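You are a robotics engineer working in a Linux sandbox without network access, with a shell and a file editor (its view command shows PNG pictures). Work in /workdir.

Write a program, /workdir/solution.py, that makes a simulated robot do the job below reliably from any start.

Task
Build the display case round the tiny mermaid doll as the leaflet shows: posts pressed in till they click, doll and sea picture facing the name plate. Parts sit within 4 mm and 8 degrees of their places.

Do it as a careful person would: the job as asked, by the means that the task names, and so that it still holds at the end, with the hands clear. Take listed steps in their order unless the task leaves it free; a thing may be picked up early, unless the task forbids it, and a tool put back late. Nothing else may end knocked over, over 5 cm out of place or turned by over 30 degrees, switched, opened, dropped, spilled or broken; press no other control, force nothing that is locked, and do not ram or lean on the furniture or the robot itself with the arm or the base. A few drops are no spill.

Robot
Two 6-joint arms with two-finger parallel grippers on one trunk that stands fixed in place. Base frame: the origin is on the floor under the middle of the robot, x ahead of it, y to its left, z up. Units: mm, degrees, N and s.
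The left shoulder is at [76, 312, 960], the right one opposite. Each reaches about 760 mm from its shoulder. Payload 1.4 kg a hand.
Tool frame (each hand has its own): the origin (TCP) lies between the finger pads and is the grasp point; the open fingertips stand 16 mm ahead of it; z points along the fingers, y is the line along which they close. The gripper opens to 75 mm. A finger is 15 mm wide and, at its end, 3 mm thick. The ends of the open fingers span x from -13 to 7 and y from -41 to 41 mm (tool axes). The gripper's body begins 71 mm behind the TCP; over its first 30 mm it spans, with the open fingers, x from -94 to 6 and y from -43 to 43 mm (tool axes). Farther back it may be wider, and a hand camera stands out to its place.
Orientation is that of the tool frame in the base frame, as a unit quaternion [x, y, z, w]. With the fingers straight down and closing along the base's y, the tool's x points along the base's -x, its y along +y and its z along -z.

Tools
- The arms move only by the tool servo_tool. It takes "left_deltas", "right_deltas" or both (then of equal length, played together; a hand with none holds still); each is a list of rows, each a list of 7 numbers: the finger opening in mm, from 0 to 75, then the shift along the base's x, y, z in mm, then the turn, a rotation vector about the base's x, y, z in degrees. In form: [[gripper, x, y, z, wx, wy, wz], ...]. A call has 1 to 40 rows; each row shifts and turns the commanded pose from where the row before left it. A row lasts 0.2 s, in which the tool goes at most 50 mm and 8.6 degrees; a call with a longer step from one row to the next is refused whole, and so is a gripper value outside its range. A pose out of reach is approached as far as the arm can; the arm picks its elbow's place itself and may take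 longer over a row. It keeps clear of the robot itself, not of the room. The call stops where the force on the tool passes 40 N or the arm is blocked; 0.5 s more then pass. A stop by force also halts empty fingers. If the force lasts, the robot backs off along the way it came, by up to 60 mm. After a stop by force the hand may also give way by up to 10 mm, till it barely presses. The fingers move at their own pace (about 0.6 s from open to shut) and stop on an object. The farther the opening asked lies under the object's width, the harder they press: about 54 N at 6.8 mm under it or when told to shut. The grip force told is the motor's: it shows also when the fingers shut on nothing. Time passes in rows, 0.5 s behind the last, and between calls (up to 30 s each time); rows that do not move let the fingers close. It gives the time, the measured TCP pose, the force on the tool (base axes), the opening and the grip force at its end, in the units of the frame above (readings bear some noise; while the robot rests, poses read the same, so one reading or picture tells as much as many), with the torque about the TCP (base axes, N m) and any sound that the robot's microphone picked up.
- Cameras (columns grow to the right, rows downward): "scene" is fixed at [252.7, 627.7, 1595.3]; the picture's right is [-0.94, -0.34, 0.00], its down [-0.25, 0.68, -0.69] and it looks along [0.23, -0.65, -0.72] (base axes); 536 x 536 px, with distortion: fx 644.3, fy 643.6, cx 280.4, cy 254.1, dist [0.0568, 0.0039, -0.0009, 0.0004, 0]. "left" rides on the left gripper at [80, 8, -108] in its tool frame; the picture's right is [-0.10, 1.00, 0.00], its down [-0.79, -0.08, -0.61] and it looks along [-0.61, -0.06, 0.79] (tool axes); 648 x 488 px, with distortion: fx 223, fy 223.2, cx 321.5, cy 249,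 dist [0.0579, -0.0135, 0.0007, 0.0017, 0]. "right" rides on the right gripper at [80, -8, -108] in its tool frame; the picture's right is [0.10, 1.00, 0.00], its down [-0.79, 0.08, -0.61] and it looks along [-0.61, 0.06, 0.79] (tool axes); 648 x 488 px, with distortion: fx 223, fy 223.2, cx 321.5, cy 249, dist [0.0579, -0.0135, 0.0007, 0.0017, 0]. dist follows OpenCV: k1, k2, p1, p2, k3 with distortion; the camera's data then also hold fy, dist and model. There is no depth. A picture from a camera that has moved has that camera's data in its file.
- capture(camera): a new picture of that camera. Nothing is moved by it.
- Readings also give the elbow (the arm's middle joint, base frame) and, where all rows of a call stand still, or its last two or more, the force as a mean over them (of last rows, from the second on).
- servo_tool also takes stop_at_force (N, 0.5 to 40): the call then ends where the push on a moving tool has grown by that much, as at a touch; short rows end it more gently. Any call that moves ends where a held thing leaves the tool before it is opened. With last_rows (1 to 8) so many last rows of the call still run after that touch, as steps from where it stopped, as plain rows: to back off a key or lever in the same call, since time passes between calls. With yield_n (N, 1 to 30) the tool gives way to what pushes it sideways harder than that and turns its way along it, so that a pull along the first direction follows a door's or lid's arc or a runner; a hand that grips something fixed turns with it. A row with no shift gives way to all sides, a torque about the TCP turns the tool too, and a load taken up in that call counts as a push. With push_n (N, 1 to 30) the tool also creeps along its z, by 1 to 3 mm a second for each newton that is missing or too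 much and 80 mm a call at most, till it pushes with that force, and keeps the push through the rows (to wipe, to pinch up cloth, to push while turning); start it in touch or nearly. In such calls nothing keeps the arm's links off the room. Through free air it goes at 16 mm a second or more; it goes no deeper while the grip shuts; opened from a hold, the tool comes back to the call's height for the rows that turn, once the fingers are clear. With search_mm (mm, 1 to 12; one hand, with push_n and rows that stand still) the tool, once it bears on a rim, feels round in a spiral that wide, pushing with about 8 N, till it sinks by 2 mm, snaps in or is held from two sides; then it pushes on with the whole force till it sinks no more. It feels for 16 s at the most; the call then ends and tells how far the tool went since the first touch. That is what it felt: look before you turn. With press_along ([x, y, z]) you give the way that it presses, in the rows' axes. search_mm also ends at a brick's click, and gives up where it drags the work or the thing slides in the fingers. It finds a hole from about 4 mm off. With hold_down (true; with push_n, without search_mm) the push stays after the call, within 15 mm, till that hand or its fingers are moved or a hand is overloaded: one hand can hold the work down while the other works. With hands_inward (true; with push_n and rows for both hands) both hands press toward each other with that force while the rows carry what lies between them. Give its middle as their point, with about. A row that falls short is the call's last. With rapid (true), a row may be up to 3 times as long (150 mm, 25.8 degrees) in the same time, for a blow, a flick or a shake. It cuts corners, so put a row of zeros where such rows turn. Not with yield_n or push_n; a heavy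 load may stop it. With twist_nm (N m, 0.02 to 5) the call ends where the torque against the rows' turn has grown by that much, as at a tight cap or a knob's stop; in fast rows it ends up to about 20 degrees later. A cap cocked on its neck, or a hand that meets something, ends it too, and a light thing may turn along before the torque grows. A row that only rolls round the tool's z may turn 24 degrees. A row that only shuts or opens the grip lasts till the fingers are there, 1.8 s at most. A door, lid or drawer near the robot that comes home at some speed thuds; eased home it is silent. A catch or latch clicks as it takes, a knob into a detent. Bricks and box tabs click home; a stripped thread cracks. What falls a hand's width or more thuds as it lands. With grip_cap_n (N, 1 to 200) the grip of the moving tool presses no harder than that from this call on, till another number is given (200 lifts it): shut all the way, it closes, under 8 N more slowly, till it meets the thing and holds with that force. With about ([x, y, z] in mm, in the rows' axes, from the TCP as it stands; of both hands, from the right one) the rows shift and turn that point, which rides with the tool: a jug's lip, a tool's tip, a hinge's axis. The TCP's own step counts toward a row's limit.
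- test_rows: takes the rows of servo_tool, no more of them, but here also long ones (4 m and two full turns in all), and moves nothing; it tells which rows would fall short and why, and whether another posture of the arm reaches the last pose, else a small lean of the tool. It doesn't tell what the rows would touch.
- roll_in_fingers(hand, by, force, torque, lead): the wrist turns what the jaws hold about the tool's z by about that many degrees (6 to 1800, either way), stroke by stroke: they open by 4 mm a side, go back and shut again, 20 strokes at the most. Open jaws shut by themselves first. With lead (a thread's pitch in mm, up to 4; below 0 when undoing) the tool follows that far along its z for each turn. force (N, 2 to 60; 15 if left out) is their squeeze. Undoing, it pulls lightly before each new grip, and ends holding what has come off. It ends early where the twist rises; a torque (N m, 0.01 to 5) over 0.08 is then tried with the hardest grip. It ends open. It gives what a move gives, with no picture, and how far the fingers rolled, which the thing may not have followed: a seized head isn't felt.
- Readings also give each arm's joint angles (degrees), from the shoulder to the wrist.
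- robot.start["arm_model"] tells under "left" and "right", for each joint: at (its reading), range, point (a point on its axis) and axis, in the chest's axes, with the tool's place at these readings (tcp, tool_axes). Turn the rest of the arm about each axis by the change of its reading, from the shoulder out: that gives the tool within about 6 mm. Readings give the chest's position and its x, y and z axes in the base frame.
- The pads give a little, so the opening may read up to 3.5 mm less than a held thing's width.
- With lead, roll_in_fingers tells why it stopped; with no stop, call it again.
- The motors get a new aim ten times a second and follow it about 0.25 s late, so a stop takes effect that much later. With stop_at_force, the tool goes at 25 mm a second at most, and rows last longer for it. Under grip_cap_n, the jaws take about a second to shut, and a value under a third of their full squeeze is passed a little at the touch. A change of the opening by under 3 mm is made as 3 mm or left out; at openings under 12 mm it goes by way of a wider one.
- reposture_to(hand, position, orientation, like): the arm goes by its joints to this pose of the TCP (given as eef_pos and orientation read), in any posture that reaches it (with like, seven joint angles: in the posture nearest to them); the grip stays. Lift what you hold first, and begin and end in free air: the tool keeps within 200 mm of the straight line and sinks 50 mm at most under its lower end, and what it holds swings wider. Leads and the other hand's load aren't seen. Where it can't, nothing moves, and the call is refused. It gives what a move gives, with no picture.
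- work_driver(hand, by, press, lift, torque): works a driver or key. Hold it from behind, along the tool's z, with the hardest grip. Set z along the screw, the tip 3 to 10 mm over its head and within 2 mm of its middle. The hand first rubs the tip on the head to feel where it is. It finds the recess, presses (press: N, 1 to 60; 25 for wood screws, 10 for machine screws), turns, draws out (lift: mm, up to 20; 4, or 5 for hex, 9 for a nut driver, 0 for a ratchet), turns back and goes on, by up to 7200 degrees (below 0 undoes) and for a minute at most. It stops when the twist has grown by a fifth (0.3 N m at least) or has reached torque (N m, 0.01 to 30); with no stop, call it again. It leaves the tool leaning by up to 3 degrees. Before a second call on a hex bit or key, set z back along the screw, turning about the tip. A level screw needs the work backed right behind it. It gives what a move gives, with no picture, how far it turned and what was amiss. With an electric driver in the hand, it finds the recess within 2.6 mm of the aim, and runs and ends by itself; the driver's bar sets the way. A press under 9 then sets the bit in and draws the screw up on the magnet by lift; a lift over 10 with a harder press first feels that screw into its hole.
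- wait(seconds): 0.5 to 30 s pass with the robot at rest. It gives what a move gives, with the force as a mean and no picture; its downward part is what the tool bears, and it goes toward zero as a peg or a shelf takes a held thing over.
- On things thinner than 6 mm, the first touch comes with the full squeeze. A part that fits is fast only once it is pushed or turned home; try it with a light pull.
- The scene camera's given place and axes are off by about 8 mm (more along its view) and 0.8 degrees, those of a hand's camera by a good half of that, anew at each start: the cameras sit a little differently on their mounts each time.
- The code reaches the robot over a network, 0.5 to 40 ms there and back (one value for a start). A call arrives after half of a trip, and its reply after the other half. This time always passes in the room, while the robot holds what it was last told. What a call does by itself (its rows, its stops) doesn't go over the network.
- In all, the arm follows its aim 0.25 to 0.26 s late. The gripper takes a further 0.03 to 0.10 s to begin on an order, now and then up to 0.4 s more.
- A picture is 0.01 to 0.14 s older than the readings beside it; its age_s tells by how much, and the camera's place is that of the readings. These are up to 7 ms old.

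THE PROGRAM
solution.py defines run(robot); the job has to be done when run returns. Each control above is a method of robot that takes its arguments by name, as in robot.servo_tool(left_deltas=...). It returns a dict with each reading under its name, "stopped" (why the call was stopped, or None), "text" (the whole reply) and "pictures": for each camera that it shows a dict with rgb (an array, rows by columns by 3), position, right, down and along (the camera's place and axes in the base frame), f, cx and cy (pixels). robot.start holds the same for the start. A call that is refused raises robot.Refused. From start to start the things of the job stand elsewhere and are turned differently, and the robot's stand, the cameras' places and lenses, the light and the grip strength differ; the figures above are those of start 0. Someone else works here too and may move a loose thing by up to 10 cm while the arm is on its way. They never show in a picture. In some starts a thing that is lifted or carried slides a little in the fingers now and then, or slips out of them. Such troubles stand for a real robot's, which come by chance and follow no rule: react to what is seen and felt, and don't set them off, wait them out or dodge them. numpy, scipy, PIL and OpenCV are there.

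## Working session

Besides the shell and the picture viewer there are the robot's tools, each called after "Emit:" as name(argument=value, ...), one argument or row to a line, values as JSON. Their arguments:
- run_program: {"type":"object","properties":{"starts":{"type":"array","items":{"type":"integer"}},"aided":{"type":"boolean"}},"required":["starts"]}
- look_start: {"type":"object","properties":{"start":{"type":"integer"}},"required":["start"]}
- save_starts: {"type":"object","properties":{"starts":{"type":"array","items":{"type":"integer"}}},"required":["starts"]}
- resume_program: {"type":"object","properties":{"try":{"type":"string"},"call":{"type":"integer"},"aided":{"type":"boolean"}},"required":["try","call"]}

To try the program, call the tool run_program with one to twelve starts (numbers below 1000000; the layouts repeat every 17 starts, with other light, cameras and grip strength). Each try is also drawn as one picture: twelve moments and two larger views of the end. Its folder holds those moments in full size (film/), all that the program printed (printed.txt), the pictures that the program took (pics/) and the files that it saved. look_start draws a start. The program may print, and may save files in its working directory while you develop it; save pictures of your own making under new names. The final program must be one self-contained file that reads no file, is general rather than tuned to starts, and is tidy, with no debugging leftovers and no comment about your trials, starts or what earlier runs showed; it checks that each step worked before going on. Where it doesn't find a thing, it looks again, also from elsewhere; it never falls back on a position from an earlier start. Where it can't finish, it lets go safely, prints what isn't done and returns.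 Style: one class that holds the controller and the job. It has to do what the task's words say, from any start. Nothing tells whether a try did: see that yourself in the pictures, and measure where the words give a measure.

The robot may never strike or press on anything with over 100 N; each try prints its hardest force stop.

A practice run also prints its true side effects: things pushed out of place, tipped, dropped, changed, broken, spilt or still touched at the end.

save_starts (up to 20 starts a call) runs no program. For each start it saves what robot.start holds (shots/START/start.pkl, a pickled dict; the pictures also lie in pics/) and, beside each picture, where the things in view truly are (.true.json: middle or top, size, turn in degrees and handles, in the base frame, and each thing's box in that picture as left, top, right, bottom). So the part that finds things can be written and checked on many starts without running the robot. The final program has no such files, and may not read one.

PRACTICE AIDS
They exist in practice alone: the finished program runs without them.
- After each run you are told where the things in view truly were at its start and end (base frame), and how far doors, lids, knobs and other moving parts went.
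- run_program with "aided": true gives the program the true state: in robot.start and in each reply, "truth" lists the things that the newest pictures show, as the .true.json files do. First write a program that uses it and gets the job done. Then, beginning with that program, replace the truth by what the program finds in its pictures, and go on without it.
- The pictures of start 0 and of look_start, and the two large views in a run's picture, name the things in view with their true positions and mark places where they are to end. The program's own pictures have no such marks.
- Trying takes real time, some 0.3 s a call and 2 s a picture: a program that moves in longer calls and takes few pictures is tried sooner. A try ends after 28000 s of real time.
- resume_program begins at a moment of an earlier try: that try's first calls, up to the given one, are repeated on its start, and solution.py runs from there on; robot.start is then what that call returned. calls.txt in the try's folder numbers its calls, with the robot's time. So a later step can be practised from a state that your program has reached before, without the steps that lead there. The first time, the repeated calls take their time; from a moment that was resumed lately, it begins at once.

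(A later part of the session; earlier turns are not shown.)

View /workdir/v/a.png

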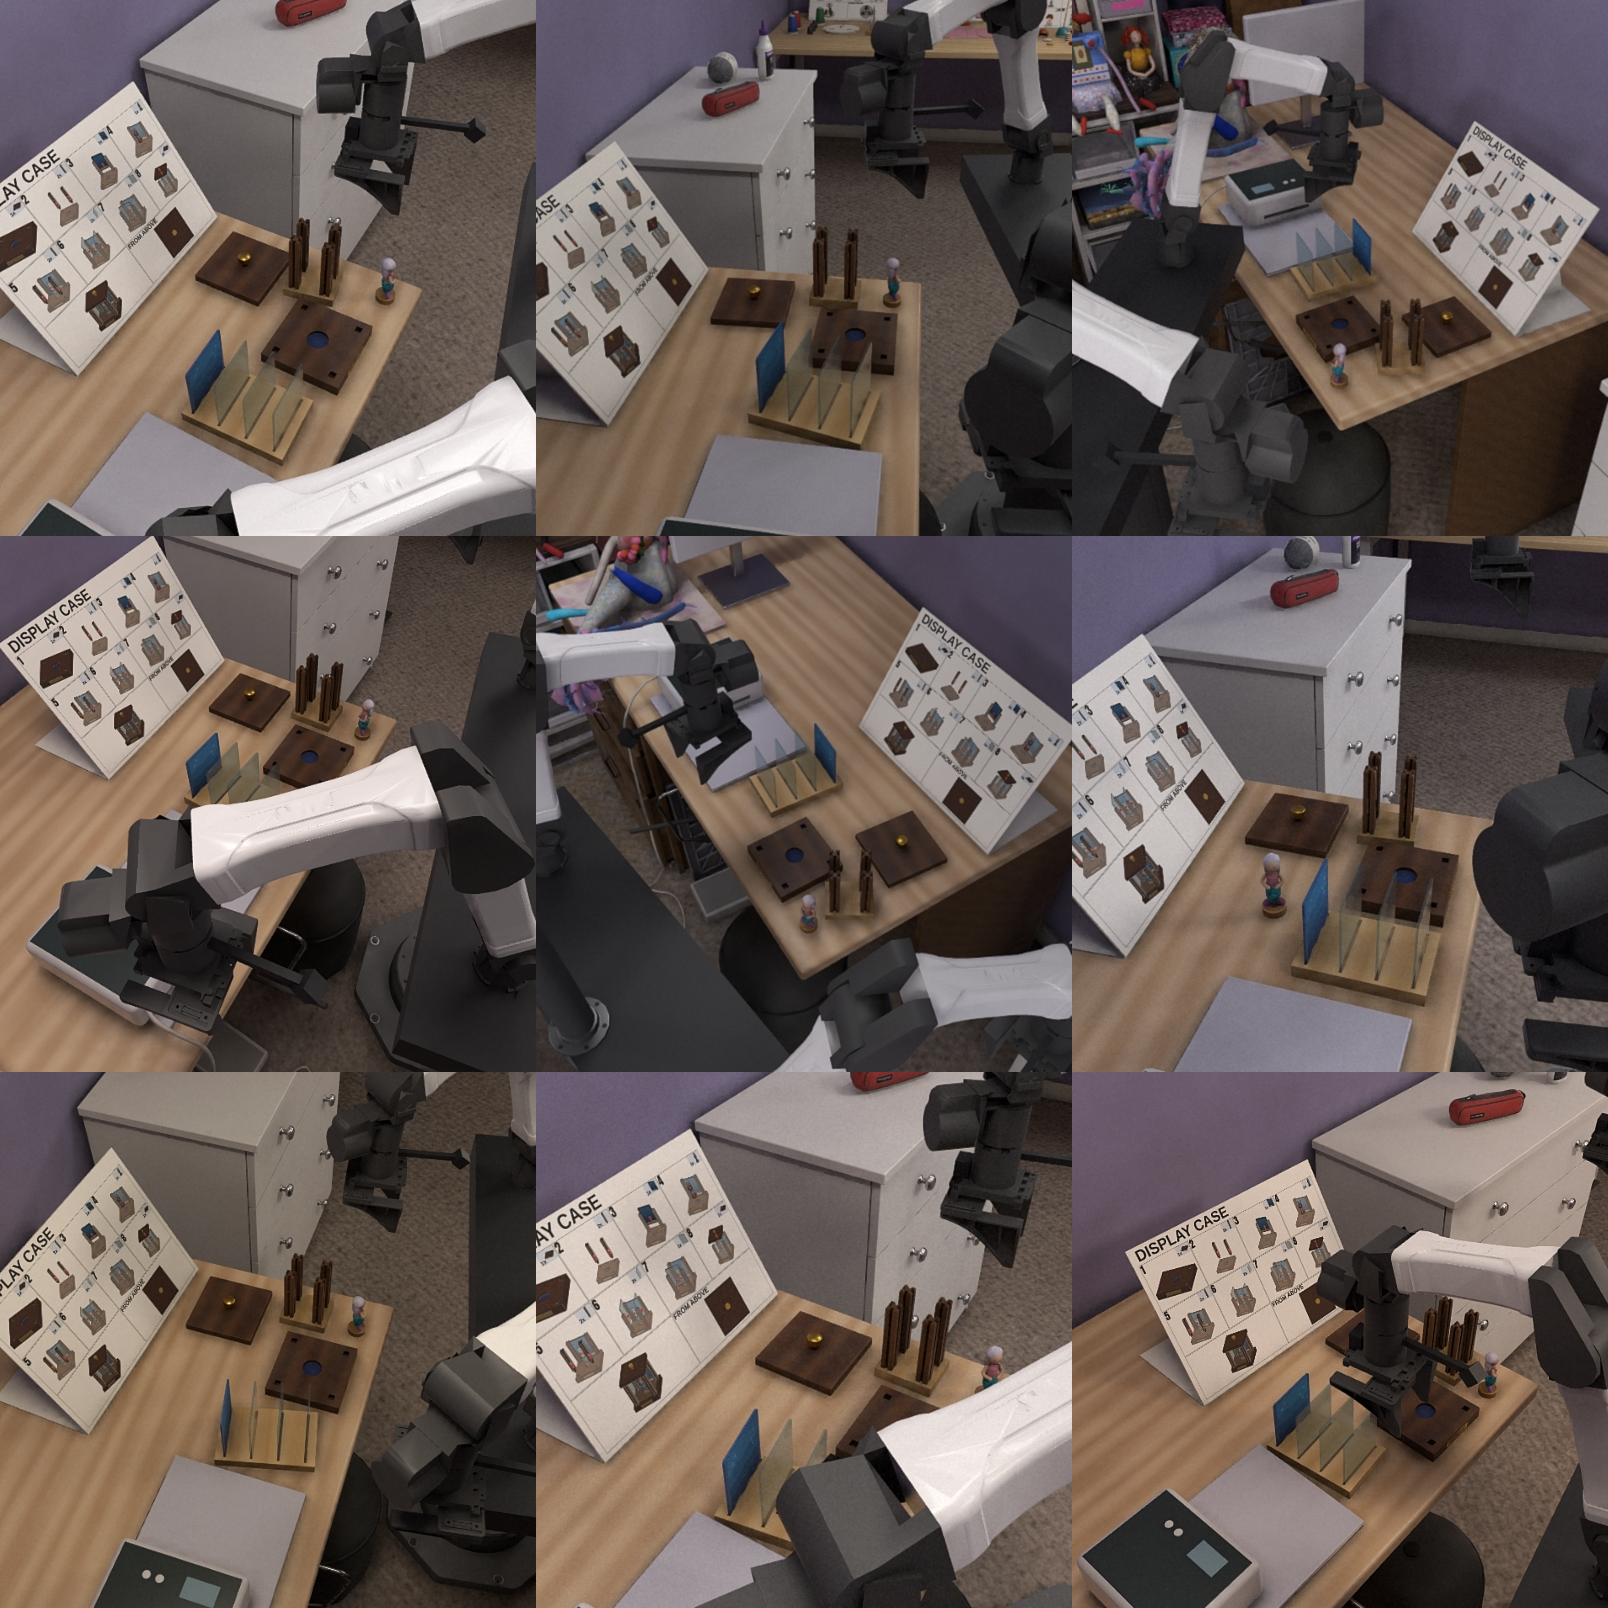

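View /workdir/v/b.png

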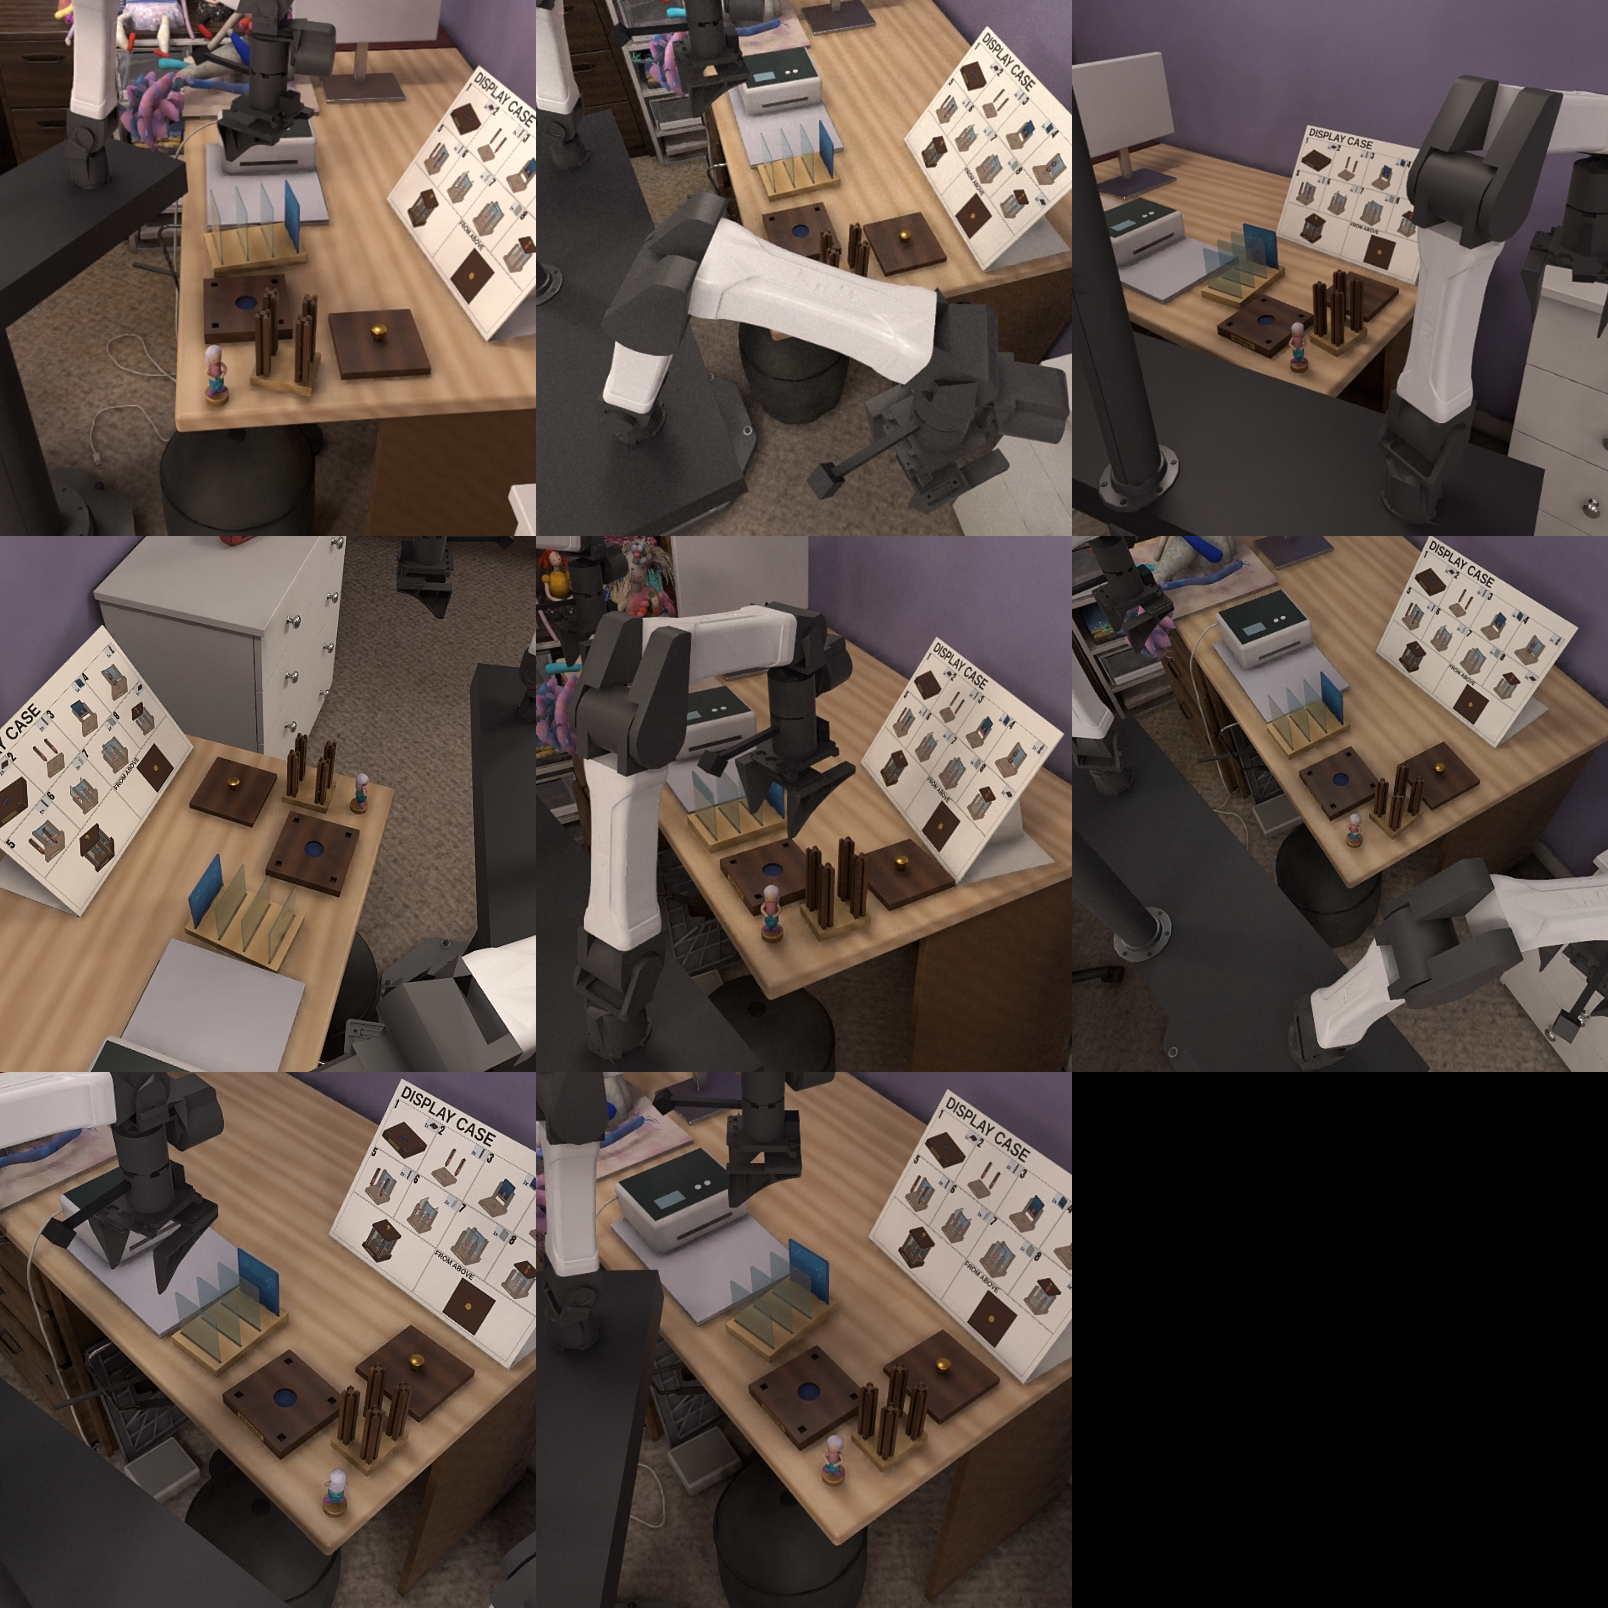

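```bash
cd /workdir; python3 -c "
import cv2,numpy as np
im=cv2.imread('shots/15/pics/000_scene.png')
a=cv2.resize(im[0:300,320:536],None,fx=3.5,fy=3.5,interpolation=cv2.INTER_CUBIC)
im=cv2.imread('shots/7/pics/000_scene.png')
b=cv2.resize(im[80:380,0:250],None,fx=3.5,fy=3.5,interpolation=cv2.INTER_CUBIC)
cv2.imwrite('v/a.png',np.hstack([a,b]))
"
```

```text
(no output)
```

View /workdir/v/a.png

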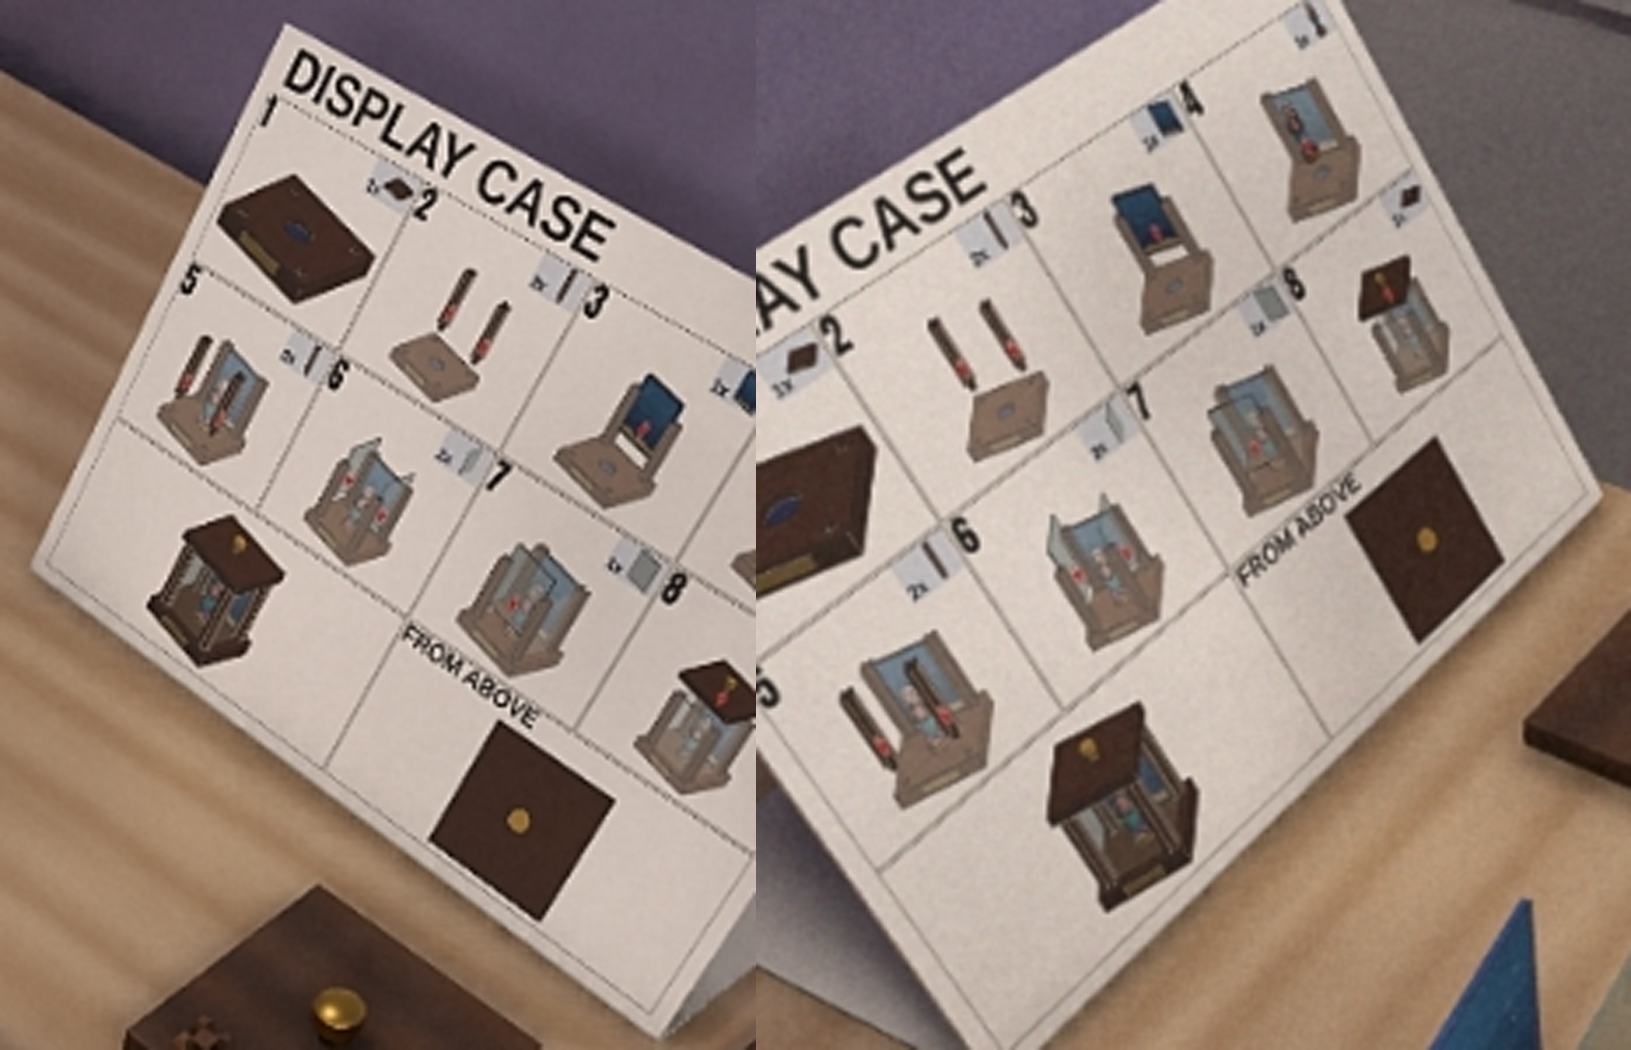

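```bash
cd /workdir
python3 -c "
import pickle,numpy as np
for s in range(17):
    d=pickle.load(open(f'shots/{s}/start.pkl','rb'))
    p=d['pictures']
    print(s,d['left_eef_pos'],d['right_eef_pos'],d['chest position'],'scene',p['scene']['position'],p['scene']['f'],p['scene']['rgb'].shape,'hand',p['left']['f'],p['right']['f'],p['left']['rgb'].shape,p['left']['cx'],p['left']['cy'],p['left']['dist'][:2])
"
cat > solution.py <<'E'
import numpy as np, time, pickle
def run(robot):
    print([a for a in dir(robot) if not a.startswith('__')])
    print(robot.start.keys())
    print(robot.start.get('truth'))
    def show(r):
        print(r['text']); print(list(r.keys()), list(r.get('pictures',{}).keys()))
    t=time.time()
    r=robot.servo_tool(right_deltas=[[75,0,0,20,0,0,0]]*2); print('real',time.time()-t); show(r); print(r.get('truth'))
    for i in range(3):
        t=time.time()
        r=robot.servo_tool(right_deltas=[[75,0,0,0,0,0,0]]); print('real',time.time()-t, r['time'], r['right_eef_pos'],r['right_orientation'])
    for i in range(6):
        r=robot.servo_tool(right_deltas=[[75,1,0,0,0,0,0]]); print('real',time.time()-t, r['time'], r['right_eef_pos'],r['right_orientation'],r['right_force'])
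    t=time.time()
    r=robot.capture(camera='right'); print('real',time.time()-t); show(r)
    t=time.time()
    r=robot.wait(seconds=0.5); print('real',time.time()-t); show(r)
    t=time.time()
    r=robot.test_rows(right_deltas=[[75,200,100,0,0,0,0]]); print('real',time.time()-t); show(r)
    t=time.time()
    r=robot.servo_tool(right_deltas=[[30,0,0,0,0,-8,0]]*4,left_deltas=[[30,0,0,0,0,-8,0]]*4); print('real',time.time()-t); show(r)
E
```

```text
0 [325.0, 522.4, 950.7] [359.4, -158.8, 950.7] [-0.0, -0.0, 959.9] scene [ 252.7  627.7 1595.3] 644.3 (536, 536, 3) hand 223.0 223.0 (488, 648, 3) 321.5 249.0 [ 0.0579 -0.0135]
1 [291.0, 559.3, 950.5] [317.6, -94.5, 950.6] [0.0, 0.0, 960.0] scene [ 493.6  892.3 1396.2] 616.4 (536, 536, 3) hand 223.0 223.0 (488, 648, 3) 321.5 249.0 [ 0.0579 -0.0135]
2 [311.8, 467.8, 950.2] [315.5, -346.1, 945.1] [-0.2, 0.1, 960.0] scene [ 580.1 -863.3 1739.3] 745.2 (536, 536, 3) hand 223.0 223.0 (488, 648, 3) 321.5 249.0 [ 0.0579 -0.0135]
3 [354.8, 479.5, 951.9] [236.8, -490.5, 1000.5] [0.2, -0.1, 959.8] scene [ 235.   658.  1571.6] 557.4 (536, 536, 3) hand 223.0 223.0 (488, 648, 3) 321.5 249.0 [ 0.0579 -0.0135]
4 [326.5, 222.8, 980.2] [349.6, -485.6, 950.8] [0.0, 0.1, 960.0] scene [ -48.2 -559.9 1945.3] 745.2 (536, 536, 3) hand 223.0 223.0 (488, 648, 3) 321.5 249.0 [ 0.0579 -0.0135]
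5 [263.1, 463.0, 1012.0] [261.6, -460.6, 1005.6] [-0.0, -0.1, 959.9] scene [ 425.5  781.6 1397.8] 694.3 (536, 536, 3) hand 223.0 223.0 (488, 648, 3) 321.5 249.0 [ 0.0579 -0.0135]
6 [212.9, 514.6, 1021.7] [324.9, -73.6, 951.8] [0.1, -0.0, 960.0] scene [ 374.1  925.7 1872.4] 745.2 (536, 536, 3) hand 223.0 223.0 (488, 648, 3) 321.5 249.0 [ 0.0579 -0.0135]
7 [272.3, 577.9, 950.6] [322.7, -86.7, 951.7] [-0.1, -0.0, 960.1] scene [ 272.8  776.3 1507.2] 745.2 (536, 536, 3) hand 223.0 223.0 (488, 648, 3) 321.5 249.0 [ 0.0579 -0.0135]
8 [379.9, 255.5, 949.7] [282.5, -432.8, 993.6] [0.2, -0.1, 959.9] scene [  83.4  887.3 1725.1] 745.2 (536, 536, 3) hand 223.0 223.0 (488, 648, 3) 321.5 249.0 [ 0.0579 -0.0135]
9 [308.4, 406.3, 949.4] [314.6, -346.7, 947.3] [-0.0, -0.0, 959.9] scene [ 888.8 -459.3 1502.5] 718.4 (536, 536, 3) hand 223.0 223.0 (488, 648, 3) 321.5 249.0 [ 0.0579 -0.0135]
10 [295.5, 152.4, 1021.3] [325.7, -521.2, 950.4] [-0.0, -0.0, 960.0] scene [ 175.  -652.1 1568.9] 523.6 (536, 536, 3) hand 223.0 223.0 (488, 648, 3) 321.5 249.0 [ 0.0579 -0.0135]
11 [276.0, 569.7, 949.4] [291.2, -419.6, 993.3] [0.1, 0.1, 960.1] scene [-345.3 -406.  1416.6] 552.1 (536, 536, 3) hand 223.0 223.0 (488, 648, 3) 321.5 249.0 [ 0.0579 -0.0135]
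12 [265.1, 465.4, 994.6] [263.7, -463.3, 974.4] [0.0, -0.1, 960.1] scene [ 384.7  597.1 1636.1] 595.4 (536, 536, 3) hand 223.0 223.0 (488, 648, 3) 321.5 249.0 [ 0.0579 -0.0135]
13 [355.3, 482.2, 950.4] [333.9, -209.5, 987.0] [-0.0, -0.1, 960.2] scene [-111.2 -859.6 1544. ] 745.2 (536, 536, 3) hand 223.0 223.0 (488, 648, 3) 321.5 249.0 [ 0.0579 -0.0135]
14 [236.3, 491.8, 982.6] [359.4, -482.7, 950.1] [-0.2, 0.1, 959.9] scene [  11.1 -431.2 1708.1] 526.9 (536, 536, 3) hand 223.0 223.0 (488, 648, 3) 321.5 249.0 [ 0.0579 -0.0135]
15 [324.7, 227.6, 1014.5] [351.8, -481.9, 950.8] [-0.0, 0.1, 959.8] scene [ -69.  -320.3 1642.7] 731.1 (536, 536, 3) hand 223.0 223.0 (488, 648, 3) 321.5 249.0 [ 0.0579 -0.0135]
16 [294.5, 458.1, 1014.7] [316.2, -346.3, 947.2] [-0.1, 0.0, 960.0] scene [ 404.3 -424.4 1685.4] 745.2 (536, 536, 3) hand 223.0 223.0 (488, 648, 3) 321.5 249.0 [ 0.0579 -0.0135]
```

Emit:
run_program(
  starts=[0],
  aided=true,
)

```text
start 0: the program ran to its end; ended at 10 s after 14 calls; force stops 0; side effects: none; picture: runs/002_start0/film.png
truly, at the start (base frame, mm): case plinth middle [434.0, 11.0, 741.0], turned -99.0 degrees; sea backdrop middle [563.0, 155.0, 791.0], turned -97.0 degrees; clear pane middle [518.0, 160.0, 791.0], turned -97.0 degrees; clear pane middle [474.0, 165.0, 791.0], turned -97.0 degrees; clear pane middle [429.0, 171.0, 791.0], turned -97.0 degrees; tiny mermaid doll middle [354.0, -130.0, 778.0], turned -67.0 degrees; case lid middle [612.0, -113.0, 749.0], turned -99.0 degrees; grooved post middle [452.0, -93.0, 800.0], turned -89.0 degrees; grooved post middle [508.0, -92.0, 800.0], turned -89.0 degrees; grooved post middle [453.0, -137.0, 800.0], turned -89.0 degrees; grooved post middle [509.0, -136.0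, 800.0], turned -89.0 degrees; post block middle [480.0, -115.0, 739.0], turned -89.0 degrees; photo printer middle [579.0, 487.0, 783.0], turned -9.0 degrees; closed laptop middle [550.0, 393.0, 738.0], turned -9.0 degrees; slotted block middle [496.0, 163.0, 740.0], turned -97.0 degrees
truly, at the end (base frame, mm): case plinth middle [434.0, 11.0, 741.0], turned -99.0 degrees; sea backdrop middle [563.0, 155.0, 791.0], turned -97.0 degrees; clear pane middle [518.0, 160.0, 791.0], turned -97.0 degrees; clear pane middle [474.0, 165.0, 791.0], turned -97.0 degrees; clear pane middle [429.0, 171.0, 791.0], turned -97.0 degrees; tiny mermaid doll middle [354.0, -130.0, 778.0], turned -67.0 degrees; case lid middle [612.0, -113.0, 749.0], turned -99.0 degrees; grooved post middle [452.0, -93.0, 800.0], turned -89.0 degrees; grooved post middle [508.0, -92.0, 800.0], turned -89.0 degrees; grooved post middle [453.0, -137.0, 800.0], turned -89.0 degrees; grooved post middle [509.0, -136.0, 800.0], turned -89.0 degrees; post block middle [480.0, -115.0, 739.0], turned -89.0 degrees; photo printer middle [579.0, 487.0, 783.0], turned -9.0 degrees; closed laptop middle [550.0, 393.0, 738.0], turned -9.0 degrees; slotted block middle [496.0, 163.0, 740.0], turned -97.0 degrees
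3.6, 0.0, 82.6, 73.1, 90.2, -35.2]
left_elbow: [161.9, 373.0, 1202.0]
right_eef_pos: [362.8, -158.6, 991.9]
right_orientation: [-0.003, 1.0, 0.008, 0.004]
right_force: [-7.4, -2.9, -4.4]
right_mean force: [-7.85, -2.46, -4.14]
right_torque: [0.01, -0.05, -0.03]
right_opening: 75.1
right_gripper_force: 0.1
right_joint angles: [21.9, 22.5, 0.0, 74.8, 82.0, 89.4, 21.6]
right_elbow: [172.1, -254.9, 1204.0]
chest position: [-0.0, -0.0, 959.9]
chest axes: [[1.0, 0.0, 0.0], [0.0, 1.0, 0.0], [0.0, 0.0, 1.0]]
['stopped', 'text', 'time', 'left_eef_pos', 'left_orientation', 'left_force', 'left_mean force', 'left_torque', 'left_opening', 'left_gripper_force', 'left_joint angles', 'left_elbow', 'right_eef_pos', 'right_orientation', 'right_force', 'right_mean force', 'right_torque', 'right_opening', 'right_gripper_force', 'right_joint angles', 'right_elbow', 'chest position', 'chest axes', 'truth', 'pictures'] []
real 0.09834623336791992
right hand would fall short: row 1 (row 1: joint 4 at its end (1 is at the shoulder); short by 180.0 mm and 0.0 degrees; no clear posture reaches the last pose from here)
['stopped', 'text', 'right hand would fall short', 'truth', 'pictures'] []
real 0.6094632148742676
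time: 9.9
left_eef_pos: [315.1, 520.0, 944.8]
left_orientation: [-0.019, 0.97, -0.002, 0.244]
left_force: [4.0, 4.2, 2.0]
left_torque: [-0.05, 0.09, 0.06]
left_opening: 30.2
left_gripper_force: 0.1
left_joint angles: [-45.7, 3.0, 0.0, 110.4, 45.9, 70.4, -39.9]
left_elbow: [84.0, 324.1, 1223.9]
right_eef_pos: [355.2, -160.7, 986.1]
right_orientation: [-0.014, 0.971, 0.003, 0.24]
right_force: [2.8, 0.8, 2.3]
right_torque: [-0.01, 0.09, 0.06]
right_opening: 30.4
right_gripper_force: 0.0
right_joint angles: [28.4, -2.6, 0.0, 107.1, 50.4, 102.2, 24.0]
right_elbow: [66.9, -296.1, 1223.9]
left joints allow a turn about the tool's z of: [70.0, -170.0]
right joints allow a turn about the tool's z of: [90.0, -150.0]
chest position: [-0.1, -0.0, 959.9]
chest axes: [[1.0, 0.0, 0.0001], [0.0, 1.0, 0.0], [-0.0001, 0.0, 1.0]]
['stopped', 'text', 'time', 'left_eef_pos', 'left_orientation', 'left_force', 'left_torque', 'left_opening', 'left_gripper_force', 'left_joint angles', 'left_elbow', 'right_eef_pos', 'right_orientation', 'right_force', 'right_torque', 'right_opening', 'right_gripper_force', 'right_joint angles', 'right_elbow', "left joints allow a turn about the tool's z of", "right joints allow a turn about the tool's z of", 'chest position', 'chest axes', 'truth', 'pictures'] []
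```

```bash
cd /workdir; ls -R runs | head -40; cat runs/002_start0/calls.txt | cut -c1-200; grep -v "^left_\|^chest\|^right_[jetg]" runs/002_start0/printed.txt | cut -c1-420 | head -50
```

```text
runs:
002_start0

runs/002_start0:
calls.txt
film
film.png
pics
printed.txt
solution.py

runs/002_start0/film:
00_0s.png
01_0s.png
02_0s.png
03_5s.png
04_5s.png
05_5s.png
06_5s.png
07_5s.png
08_5s.png
09_10s.png
10_10s.png
11_10s.png

runs/002_start0/pics:
000_left.json
000_left.png
000_right.json
000_right.png
000_scene.json
000_scene.png
012_right.json
012_right.png
1 1.0 s servo_tool
2 1.7 s servo_tool
3 2.4 s servo_tool
4 3.1 s servo_tool
5 3.9 s servo_tool
6 4.6 s servo_tool
7 5.3 s servo_tool
8 6.0 s servo_tool
9 6.8 s servo_tool
10 7.5 s servo_tool
11 7.5 s capture
12 8.5 s wait
13 8.6 s test_rows
14 9.9 s servo_tool
['Refused', '_answer', '_n', 'start']
dict_keys(['stopped', 'text', 'time', 'left_eef_pos', 'left_orientation', 'left_force', 'left_torque', 'left_opening', 'left_gripper_force', 'left_joint angles', 'left_elbow', 'right_eef_pos', 'right_orientation', 'right_force', 'right_torque', 'right_opening', 'right_gripper_force', 'right_joint angles', 'right_elbow', 'chest position', 'chest axes', 'truth', 'pictures', 'arm_model'])
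[{'name': 'case plinth', 'centre': [434.0, 11.0, 741.0], 'size': [136.0, 136.0, 22.0], 'yaw': -99.0, 'tilt': 0, 'foot_top_z': [730.0, 752.0]}, {'name': 'sea backdrop', 'centre': [563.0, 155.0, 791.0], 'size': [91.0, 3.0, 113.0], 'yaw': -97.0, 'tilt': 0, 'foot_top_z': [735.0, 848.0]}, {'name': 'clear pane', 'centre': [518.0, 160.0, 791.0], 'size': [91.0, 3.0, 113.0], 'yaw': -97.0, 'tilt': 0, 'foot_top_z': [735.0, 848.
real 0.4136044979095459
time: 1.0
right_orientation: [-0.003, 1.0, 0.009, 0.008]
right_force: [-3.5, -1.8, -1.1]
right_opening: 75.1
right joints allow a turn about the tool's z of: [100.0, -140.0]
['stopped', 'text', 'time', 'left_eef_pos', 'left_orientation', 'left_force', 'left_torque', 'left_opening', 'left_gripper_force', 'left_joint angles', 'left_elbow', 'right_eef_pos', 'right_orientation', 'right_force', 'right_torque', 'right_opening', 'right_gripper_force', 'right_joint angles', 'right_elbow', "right joints allow a turn about the tool's z of", 'chest position', 'chest axes', 'truth', 'pictures'] []
[{'name': 'case plinth', 'centre': [434.0, 11.0, 741.0], 'size': [136.0, 136.0, 22.0], 'yaw': -99.0, 'tilt': 0, 'foot_top_z': [730.0, 752.0]}, {'name': 'sea backdrop', 'centre': [563.0, 155.0, 791.0], 'size': [91.0, 3.0, 113.0], 'yaw': -97.0, 'tilt': 0, 'foot_top_z': [735.0, 848.0]}, {'name': 'clear pane', 'centre': [518.0, 160.0, 791.0], 'size': [91.0, 3.0, 113.0], 'yaw': -97.0, 'tilt': 0, 'foot_top_z': [735.0, 848.
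real 0.46134424209594727 1.7 [358.3, -160.0, 987.0] [-0.003, 1.0, 0.005, -0.003]
real 0.4345104694366455 2.4 [358.2, -159.8, 987.1] [-0.003, 1.0, 0.005, -0.003]
real 0.30597901344299316 3.1 [358.3, -159.8, 987.2] [-0.004, 1.0, 0.005, -0.003]
real 0.6885230541229248 3.9 [359.0, -159.4, 988.5] [-0.003, 1.0, 0.006, -0.001] [-5.7, -1.4, -3.7]
real 1.0407674312591553 4.6 [359.6, -159.6, 989.0] [-0.003, 1.0, 0.006, 0.0] [-6.0, -2.4, -3.5]
real 1.3414697647094727 5.3 [360.5, -158.9, 990.6] [-0.004, 1.0, 0.007, 0.003] [-6.9, -3.1, -3.7]
real 1.9451236724853516 6.0 [360.4, -159.3, 990.9] [-0.003, 1.0, 0.007, 0.002] [-6.6, -2.4, -3.9]
real 2.232980966567993 6.8 [362.1, -159.0, 991.5] [-0.003, 1.0, 0.008, 0.004] [-7.9, -1.9, -4.4]
real 2.5432446002960205 7.5 [362.9, -158.5, 991.8] [-0.003, 1.0, 0.008, 0.004] [-7.2, -2.1, -4.1]
real 0.6959707736968994
taken
['stopped', 'text', 'taken', 'truth', 'pictures'] ['right']
real 0.43343019485473633
time: 8.5
right_orientation: [-0.003, 1.0, 0.008, 0.004]
right_force: [-7.4, -2.9, -4.4]
right_mean force: [-7.85, -2.46, -4.14]
right_opening: 75.1
['stopped', 'text', 'time', 'left_eef_pos', 'left_orientation', 'left_force', 'left_mean force', 'left_torque', 'left_opening', 'left_gripper_force', 'left_joint angles', 'left_elbow', 'right_eef_pos', 'right_orientation', 'right_force', 'right_mean force', 'right_torque', 'right_opening', 'right_gripper_force', 'right_joint angles', 'right_elbow', 'chest position', 'chest axes', 'truth', 'pictures'] []
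real 0.09834623336791992
right hand would fall short: row 1 (row 1: joint 4 at its end (1 is at the shoulder); short by 180.0 mm and 0.0 degrees; no clear posture reaches the last pose from here)
['stopped', 'text', 'right hand would fall short', 'truth', 'pictures'] []
real 0.6094632148742676
time: 9.9
right_orientation: [-0.014, 0.971, 0.003, 0.24]
right_force: [2.8, 0.8, 2.3]
right_opening: 30.4
left joints allow a turn about the tool's z of: [70.0, -170.0]
right joints allow a turn about the tool's z of: [90.0, -150.0]
['stopped', 'text', 'time', 'left_eef_pos', 'left_orientation', 'left_force', 'left_torque', 'left_opening', 'left_gripper_force', 'left_joint angles', 'left_elbow', 'right_eef_pos', 'right_orientation', 'right_force', 'right_torque', 'right_opening', 'right_gripper_force', 'right_joint angles', 'right_elbow', "left joints allow a turn about the tool's z of", "right joints allow a turn about the tool's z of", 'chest 
```

```bash
cd /workdir; cat > k0.py <<'E'
import pickle,numpy as np
from scipy.spatial.transform import Rotation as Ro
np.set_printoptions(precision=2,suppress=True)
for s in [0,2,5,10]:
  d=pickle.load(open(f'shots/{s}/start.pkl','rb'))
  for h in ['left','right']:
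    m=d['arm_model'][h]
    P=np.array(m['point']);A=np.array(m['axis']);q=np.array(m['at'],float)
    # bring to zero config (q6=90)
    q0=np.array([0,0,0,0,0,90,0.])
    T=np.eye(4);out=[]
    for i in range(7):
        if i==2: continue
        out.append((T[:3,:3]@P[i]+T[:3,3],T[:3,:3]@A[i]))
        R=Ro.from_rotvec(A[i]/np.linalg.norm(A[i])*np.radians(q0[i]-q[i])).as_matrix()
        M=np.eye(4);M[:3,:3]=R;M[:3,3]=P[i]-R@P[i]
        T=T@M
    if s in (0,): 
        for o in out: print('  ',o)
    print(s,h,T[:3,:3]@m['tcp']+T[:3,3],(T[:3,:3]@np.array(m['tool_axes']).T).T.round(3).tolist())
E
python3 k0.py
```

```text
   (array([ 60. , 300. , -40.9]), array([ 0.,  0., -1.]))
   (array([ 80.06, 299.99,   0.  ]), array([-0.,  1.,  0.]))
   (array([ 80.01, 299.92, 263.95]), array([-0.,  1.,  0.]))
   (array([ 19.99, 300.  , 508.98]), array([-0.,  1.,  0.]))
   (array([-19.51, 299.96, 582.92]), array([-1., -0., -0.]))
   (array([ 20.04, 299.98, 618.29]), array([ 0.,  0., -1.]))
0 left [ 64.03 300.   749.3 ] [[1.0, -0.0, 0.0], [-0.0, 1.0, -0.0], [-0.0, -0.0, 1.0]]
   (array([  60. , -300. ,  -40.9]), array([0., 0., 1.]))
   (array([  80.  , -299.93,   -0.  ]), array([-0.,  1.,  0.]))
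   (array([  80.01, -299.99,  264.01]), array([-0.,  1., -0.]))
   (array([  20.05, -299.99,  509.03]), array([-0.,  1., -0.]))
   (array([ -19.42, -299.97,  582.97]), array([1., 0., 0.]))
   (array([  20.08, -300.  ,  618.33]), array([-0., -0.,  1.]))
0 right [  64.07 -299.99  749.27] [[1.0, 0.0, 0.0], [-0.0, 1.0, 0.0], [-0.0, -0.0, 1.0]]
2 left [ 64.03 300.03 749.27] [[1.0, -0.0, 0.0], [0.0, 1.0, 0.0], [-0.0, -0.0, 1.0]]
2 right [  64.01 -299.98  749.33] [[1.0, 0.0, -0.0], [0.0, 1.0, -0.0], [0.0, 0.0, 1.0]]
5 left [ 64.11 299.98 749.3 ] [[1.0, 0.0, -0.0], [-0.0, 1.0, 0.0], [0.0, -0.0, 1.0]]
5 right [  64.05 -300.    749.25] [[1.0, -0.0, -0.0], [0.0, 1.0, -0.0], [0.0, 0.0, 1.0]]
10 left [ 64.05 299.98 749.3 ] [[1.0, 0.0, -0.0], [-0.0, 1.0, 0.0], [0.0, 0.0, 1.0]]
10 right [  64.11 -300.05  749.28] [[1.0, -0.0, -0.0], [0.0, 1.0, -0.0], [0.0, 0.0, 1.0]]
```

```bash
cd /workdir; cat > kin.py <<'E'
import numpy as np, json
from scipy.spatial.transform import Rotation as Ro
LO=np.array([-148,-88,2,-88,2,-118.]);HI=np.array([173,118,175,88,178,118.])
SG={'left':-1,'right':1}
def rx(a): c,s=np.cos(a),np.sin(a); return np.array([[1,0,0],[0,c,-s],[0,s,c]])
def ry(a): c,s=np.cos(a),np.sin(a); return np.array([[c,0,s],[0,1,0],[-s,0,c]])
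def rz(a): c,s=np.cos(a),np.sin(a); return np.array([[c,-s,0],[s,c,0],[0,0,1]])
def fk(h,q,links=False):
    g=SG[h]; a=np.radians(q)
    p=np.array([60,-300*g,960.]);R=rz(g*a[0]);p=p+R@[20,0,0];L=[p]
    R=R@ry(a[1]);p=p+R@[0,0,264];L.append(p)
    R=R@ry(a[2]);p=p+R@[-60,0,245];L.append(p)
    R=R@ry(a[3]);p=p+R@[0,0,73.95];L.append(p)
    R=R@rx(g*(a[4]-np.pi/2))@rz(g*a[5]);p=p+R@[44,0,166.35]
    return (p,R,L) if links else (p,R)
L3=np.hypot(60,245);A3=np.arctan2(60,245)
def ik(h,p,R):
    g=SG[h];W=p-R@[44,0,166.35]-np.array([60,-300*g,960.])
    az=np.arctan2(W[1],W[0]);Rl=rz(-az)@R;z=Rl[:,2]
    ph=np.arctan2(z[0],z[2]);ph=ph+2*np.pi*(ph<-np.pi/2)
    a5=np.arcsin(-z[1])
    M=(ry(ph)@rx(a5)).T@Rl;a6=np.arctan2(M[1,0],M[0,0])
    r=np.hypot(W[0],W[1])-20-73.95*np.sin(ph);u=W[2]-73.95*np.cos(ph)
    D=np.hypot(r,u);c=(D*D-264**2-L3**2)/(2*264*L3)
    if c>1: return None
    e=np.arccos(max(c,-1));a2=np.arctan2(r,u)-np.arctan2(L3*np.sin(e),264+L3*np.cos(e));a3=e+A3
    return np.degrees([g*az,a2,a3,ph-a2-a3,g*a5+np.pi/2,g*a6])
def margin(h,p,R):
    q=ik(h,p,R)
    if q is None: return -99
    lo=LO.copy();lo[2]=14
    return min((q-lo).min(),(HI-q).min())
def truth(s):
    d={}
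    for c in ['scene','left','right']:
        for t in json.load(open(f'shots/{s}/pics/000_{c}.true.json'))['things']:
            d[(t['name'],tuple(t['centre']))]=t
    o={}
    for t in d.values(): o.setdefault(t['name'],[]).append((np.array(t['centre']),t['yaw']))
    return o
def ori(az,t):
    "fingers lean by t from straight down toward azimuth az; camera trails (on the low side for t>0)"
    return rz(np.radians(az))@ry(np.radians(180-t))
if __name__=='__main__':
    import pickle
    for s in [0,5]:
        d=pickle.load(open(f'shots/{s}/start.pkl','rb'))
        for h in SG:
            q=np.delete(d['arm_model'][h]['at'],2);p,R=fk(h,q);print(p,d[h+'_eef_pos'],Ro.from_matrix(R).as_quat().round(3),d[h+'_orientation'],ik(h,p,R)-q)
    def rng(v):
        if not v: return '-'
        return f'{min(v)}..{max(v)}'
    for s in range(17):
        T=truth(s);pc,py=T['case plinth'][0];f=py+90
        bc,by=T['sea backdrop'][0]
        print('start',s,pc[:2],py,'back',bc[:2],by)
        u=np.array([np.cos(np.radians(f)),np.sin(np.radians(f)),0]);tgt=pc+50*u
        for h in SG:
            for sd in (-90,90):
                pk=[t for t in range(-80,86,5) if min(margin(h,np.r_[bc[:2],z],ori(by+90+sd,t)) for z in (838,860))>3]
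                pl=[t for t in range(-80,86,5) if min(margin(h,np.r_[tgt[:2],z],ori(f+sd,t)) for z in (855,975))>3]
                if pk or pl: print('    ',h,sd,'pick',rng(pk),'place',rng(pl))
E
python3 kin.py
```

```text
[325.01650465 522.39096508 950.72358138] [325.0, 522.4, 950.7] [-0.004  1.     0.005  0.005] [-0.004, 1.0, 0.005, 0.004] [ 7.10542736e-15  0.00000000e+00 -1.42108547e-14  1.42108547e-14
  0.00000000e+00  0.00000000e+00]
[ 359.5198121  -158.63513748  950.6803963 ] [359.4, -158.8, 950.7] [-0.004  1.     0.006 -0.   ] [-0.004, 1.0, 0.006, 0.0] [ 0.00000000e+00  7.10542736e-15 -1.42108547e-14  0.00000000e+00
  0.00000000e+00 -3.55271368e-15]
[ 263.15403852  462.8471799  1011.99807228] [263.1, 463.0, 1012.0] [-0.003  1.     0.008 -0.001] [-0.004, 1.0, 0.008, -0.001] [ 7.10542736e-15  1.42108547e-14 -1.42108547e-14  0.00000000e+00
  0.00000000e+00  7.10542736e-15]
[ 261.36519402 -460.79131286 1005.48331506] [261.6, -460.6, 1005.6] [ 0.005  1.    -0.004 -0.004] [0.005, 1.0, -0.004, -0.003] [-7.10542736e-15 -1.77635684e-14  2.84217094e-14 -4.26325641e-14
  0.00000000e+00  0.00000000e+00]
start 0 [434.  11.] -99.0 back [563. 155.] -97.0
     left -90 pick 30..50 place 40..85
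     left 90 pick -45..-10 place -75..-25
     right 90 pick 65..85 place 30..85
start 1 [434.  81.] -99.0 back [563. 211.] -110.0
     left -90 pick -60..5 place 35..85
     left 90 pick 10..65 place -80..-20
     right 90 pick 70..85 place 40..85
start 2 [399. 264.] -54.0 back [417. 474.] -58.0
     left -90 pick -50..60 place 0..85
     left 90 pick -70..45 place -65..-20
start 3 [434. -60.] -99.0 back [598.  68.] -103.0
     left -90 pick - place 50..85
     left 90 pick - place -50..-35
     right 90 pick 55..85 place 20..85
start 4 [434.  81.] -99.0 back [624. 210.] -103.0
     left -90 pick - place 35..85
     left 90 pick - place -80..-20
     right 90 pick - place 40..85
start 5 [434.  11.] -99.0 back [539. 147.] -99.0
     left -90 pick 0..60 place 40..85
     left 90 pick -60..15 place -75..-25
     right 90 pick 55..85 place 30..85
start 6 [434. 152.] -99.0 back [559. 307.] -86.0
     left -90 pick -15..45 place 40..45
     left 90 pick -35..25 place -60..-20
     right 90 pick - place 50..85
start 7 [398. 117.] -99.0 back [560. 272.] -90.0
     left -90 pick -10..40 place 15..75
     left 90 pick -35..20 place -80..-5
     right 90 pick - place 40..85
start 8 [434.  81.] -99.0 back [605. 234.] -93.0
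     left -90 pick - place 35..85
     left 90 pick - place -80..-20
     right 90 pick - place 40..85
start 9 [399. 264.] -54.0 back [371. 457.] -45.0
     left -90 pick -45..70 place 0..85
     left 90 pick -80..25 place -65..-20
start 10 [434.  11.] -99.0 back [568. 171.] -96.0
     left -90 pick - place 40..85
     left 90 pick -30..-20 place -75..-25
     right 90 pick 70..85 place 30..85
start 11 [398. 117.] -99.0 back [583. 244.] -94.0
     left -90 pick - place 15..75
     left 90 pick - place -80..-5
     right 90 pick - place 40..85
start 12 [434.  11.] -99.0 back [590. 153.] -106.0
     left -90 pick - place 40..85
     left 90 pick - place -75..-25
     right 90 pick 65..85 place 30..85
start 13 [434. -60.] -99.0 back [543.  97.] -97.0
     left -90 pick 20..80 place 50..85
     left 90 pick -80..-5 place -50..-35
     right 90 pick 50..85 place 20..85
start 14 [434.  81.] -99.0 back [545. 244.] -97.0
     left -90 pick -35..40 place 35..85
     left 90 pick -30..40 place -80..-20
     right 90 pick 85..85 place 40..85
start 15 [436.  80.] -101.0 back [566. 238.] -94.0
     left -90 pick 5..30 place 40..80
     left 90 pick -20..10 place -80..-25
     right 90 pick - place 40..85
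start 16 [399. 264.] -54.0 back [403. 484.] -44.0
     left -90 pick -40..75 place 0..85
     left 90 pick -80..25 place -65..-20
```

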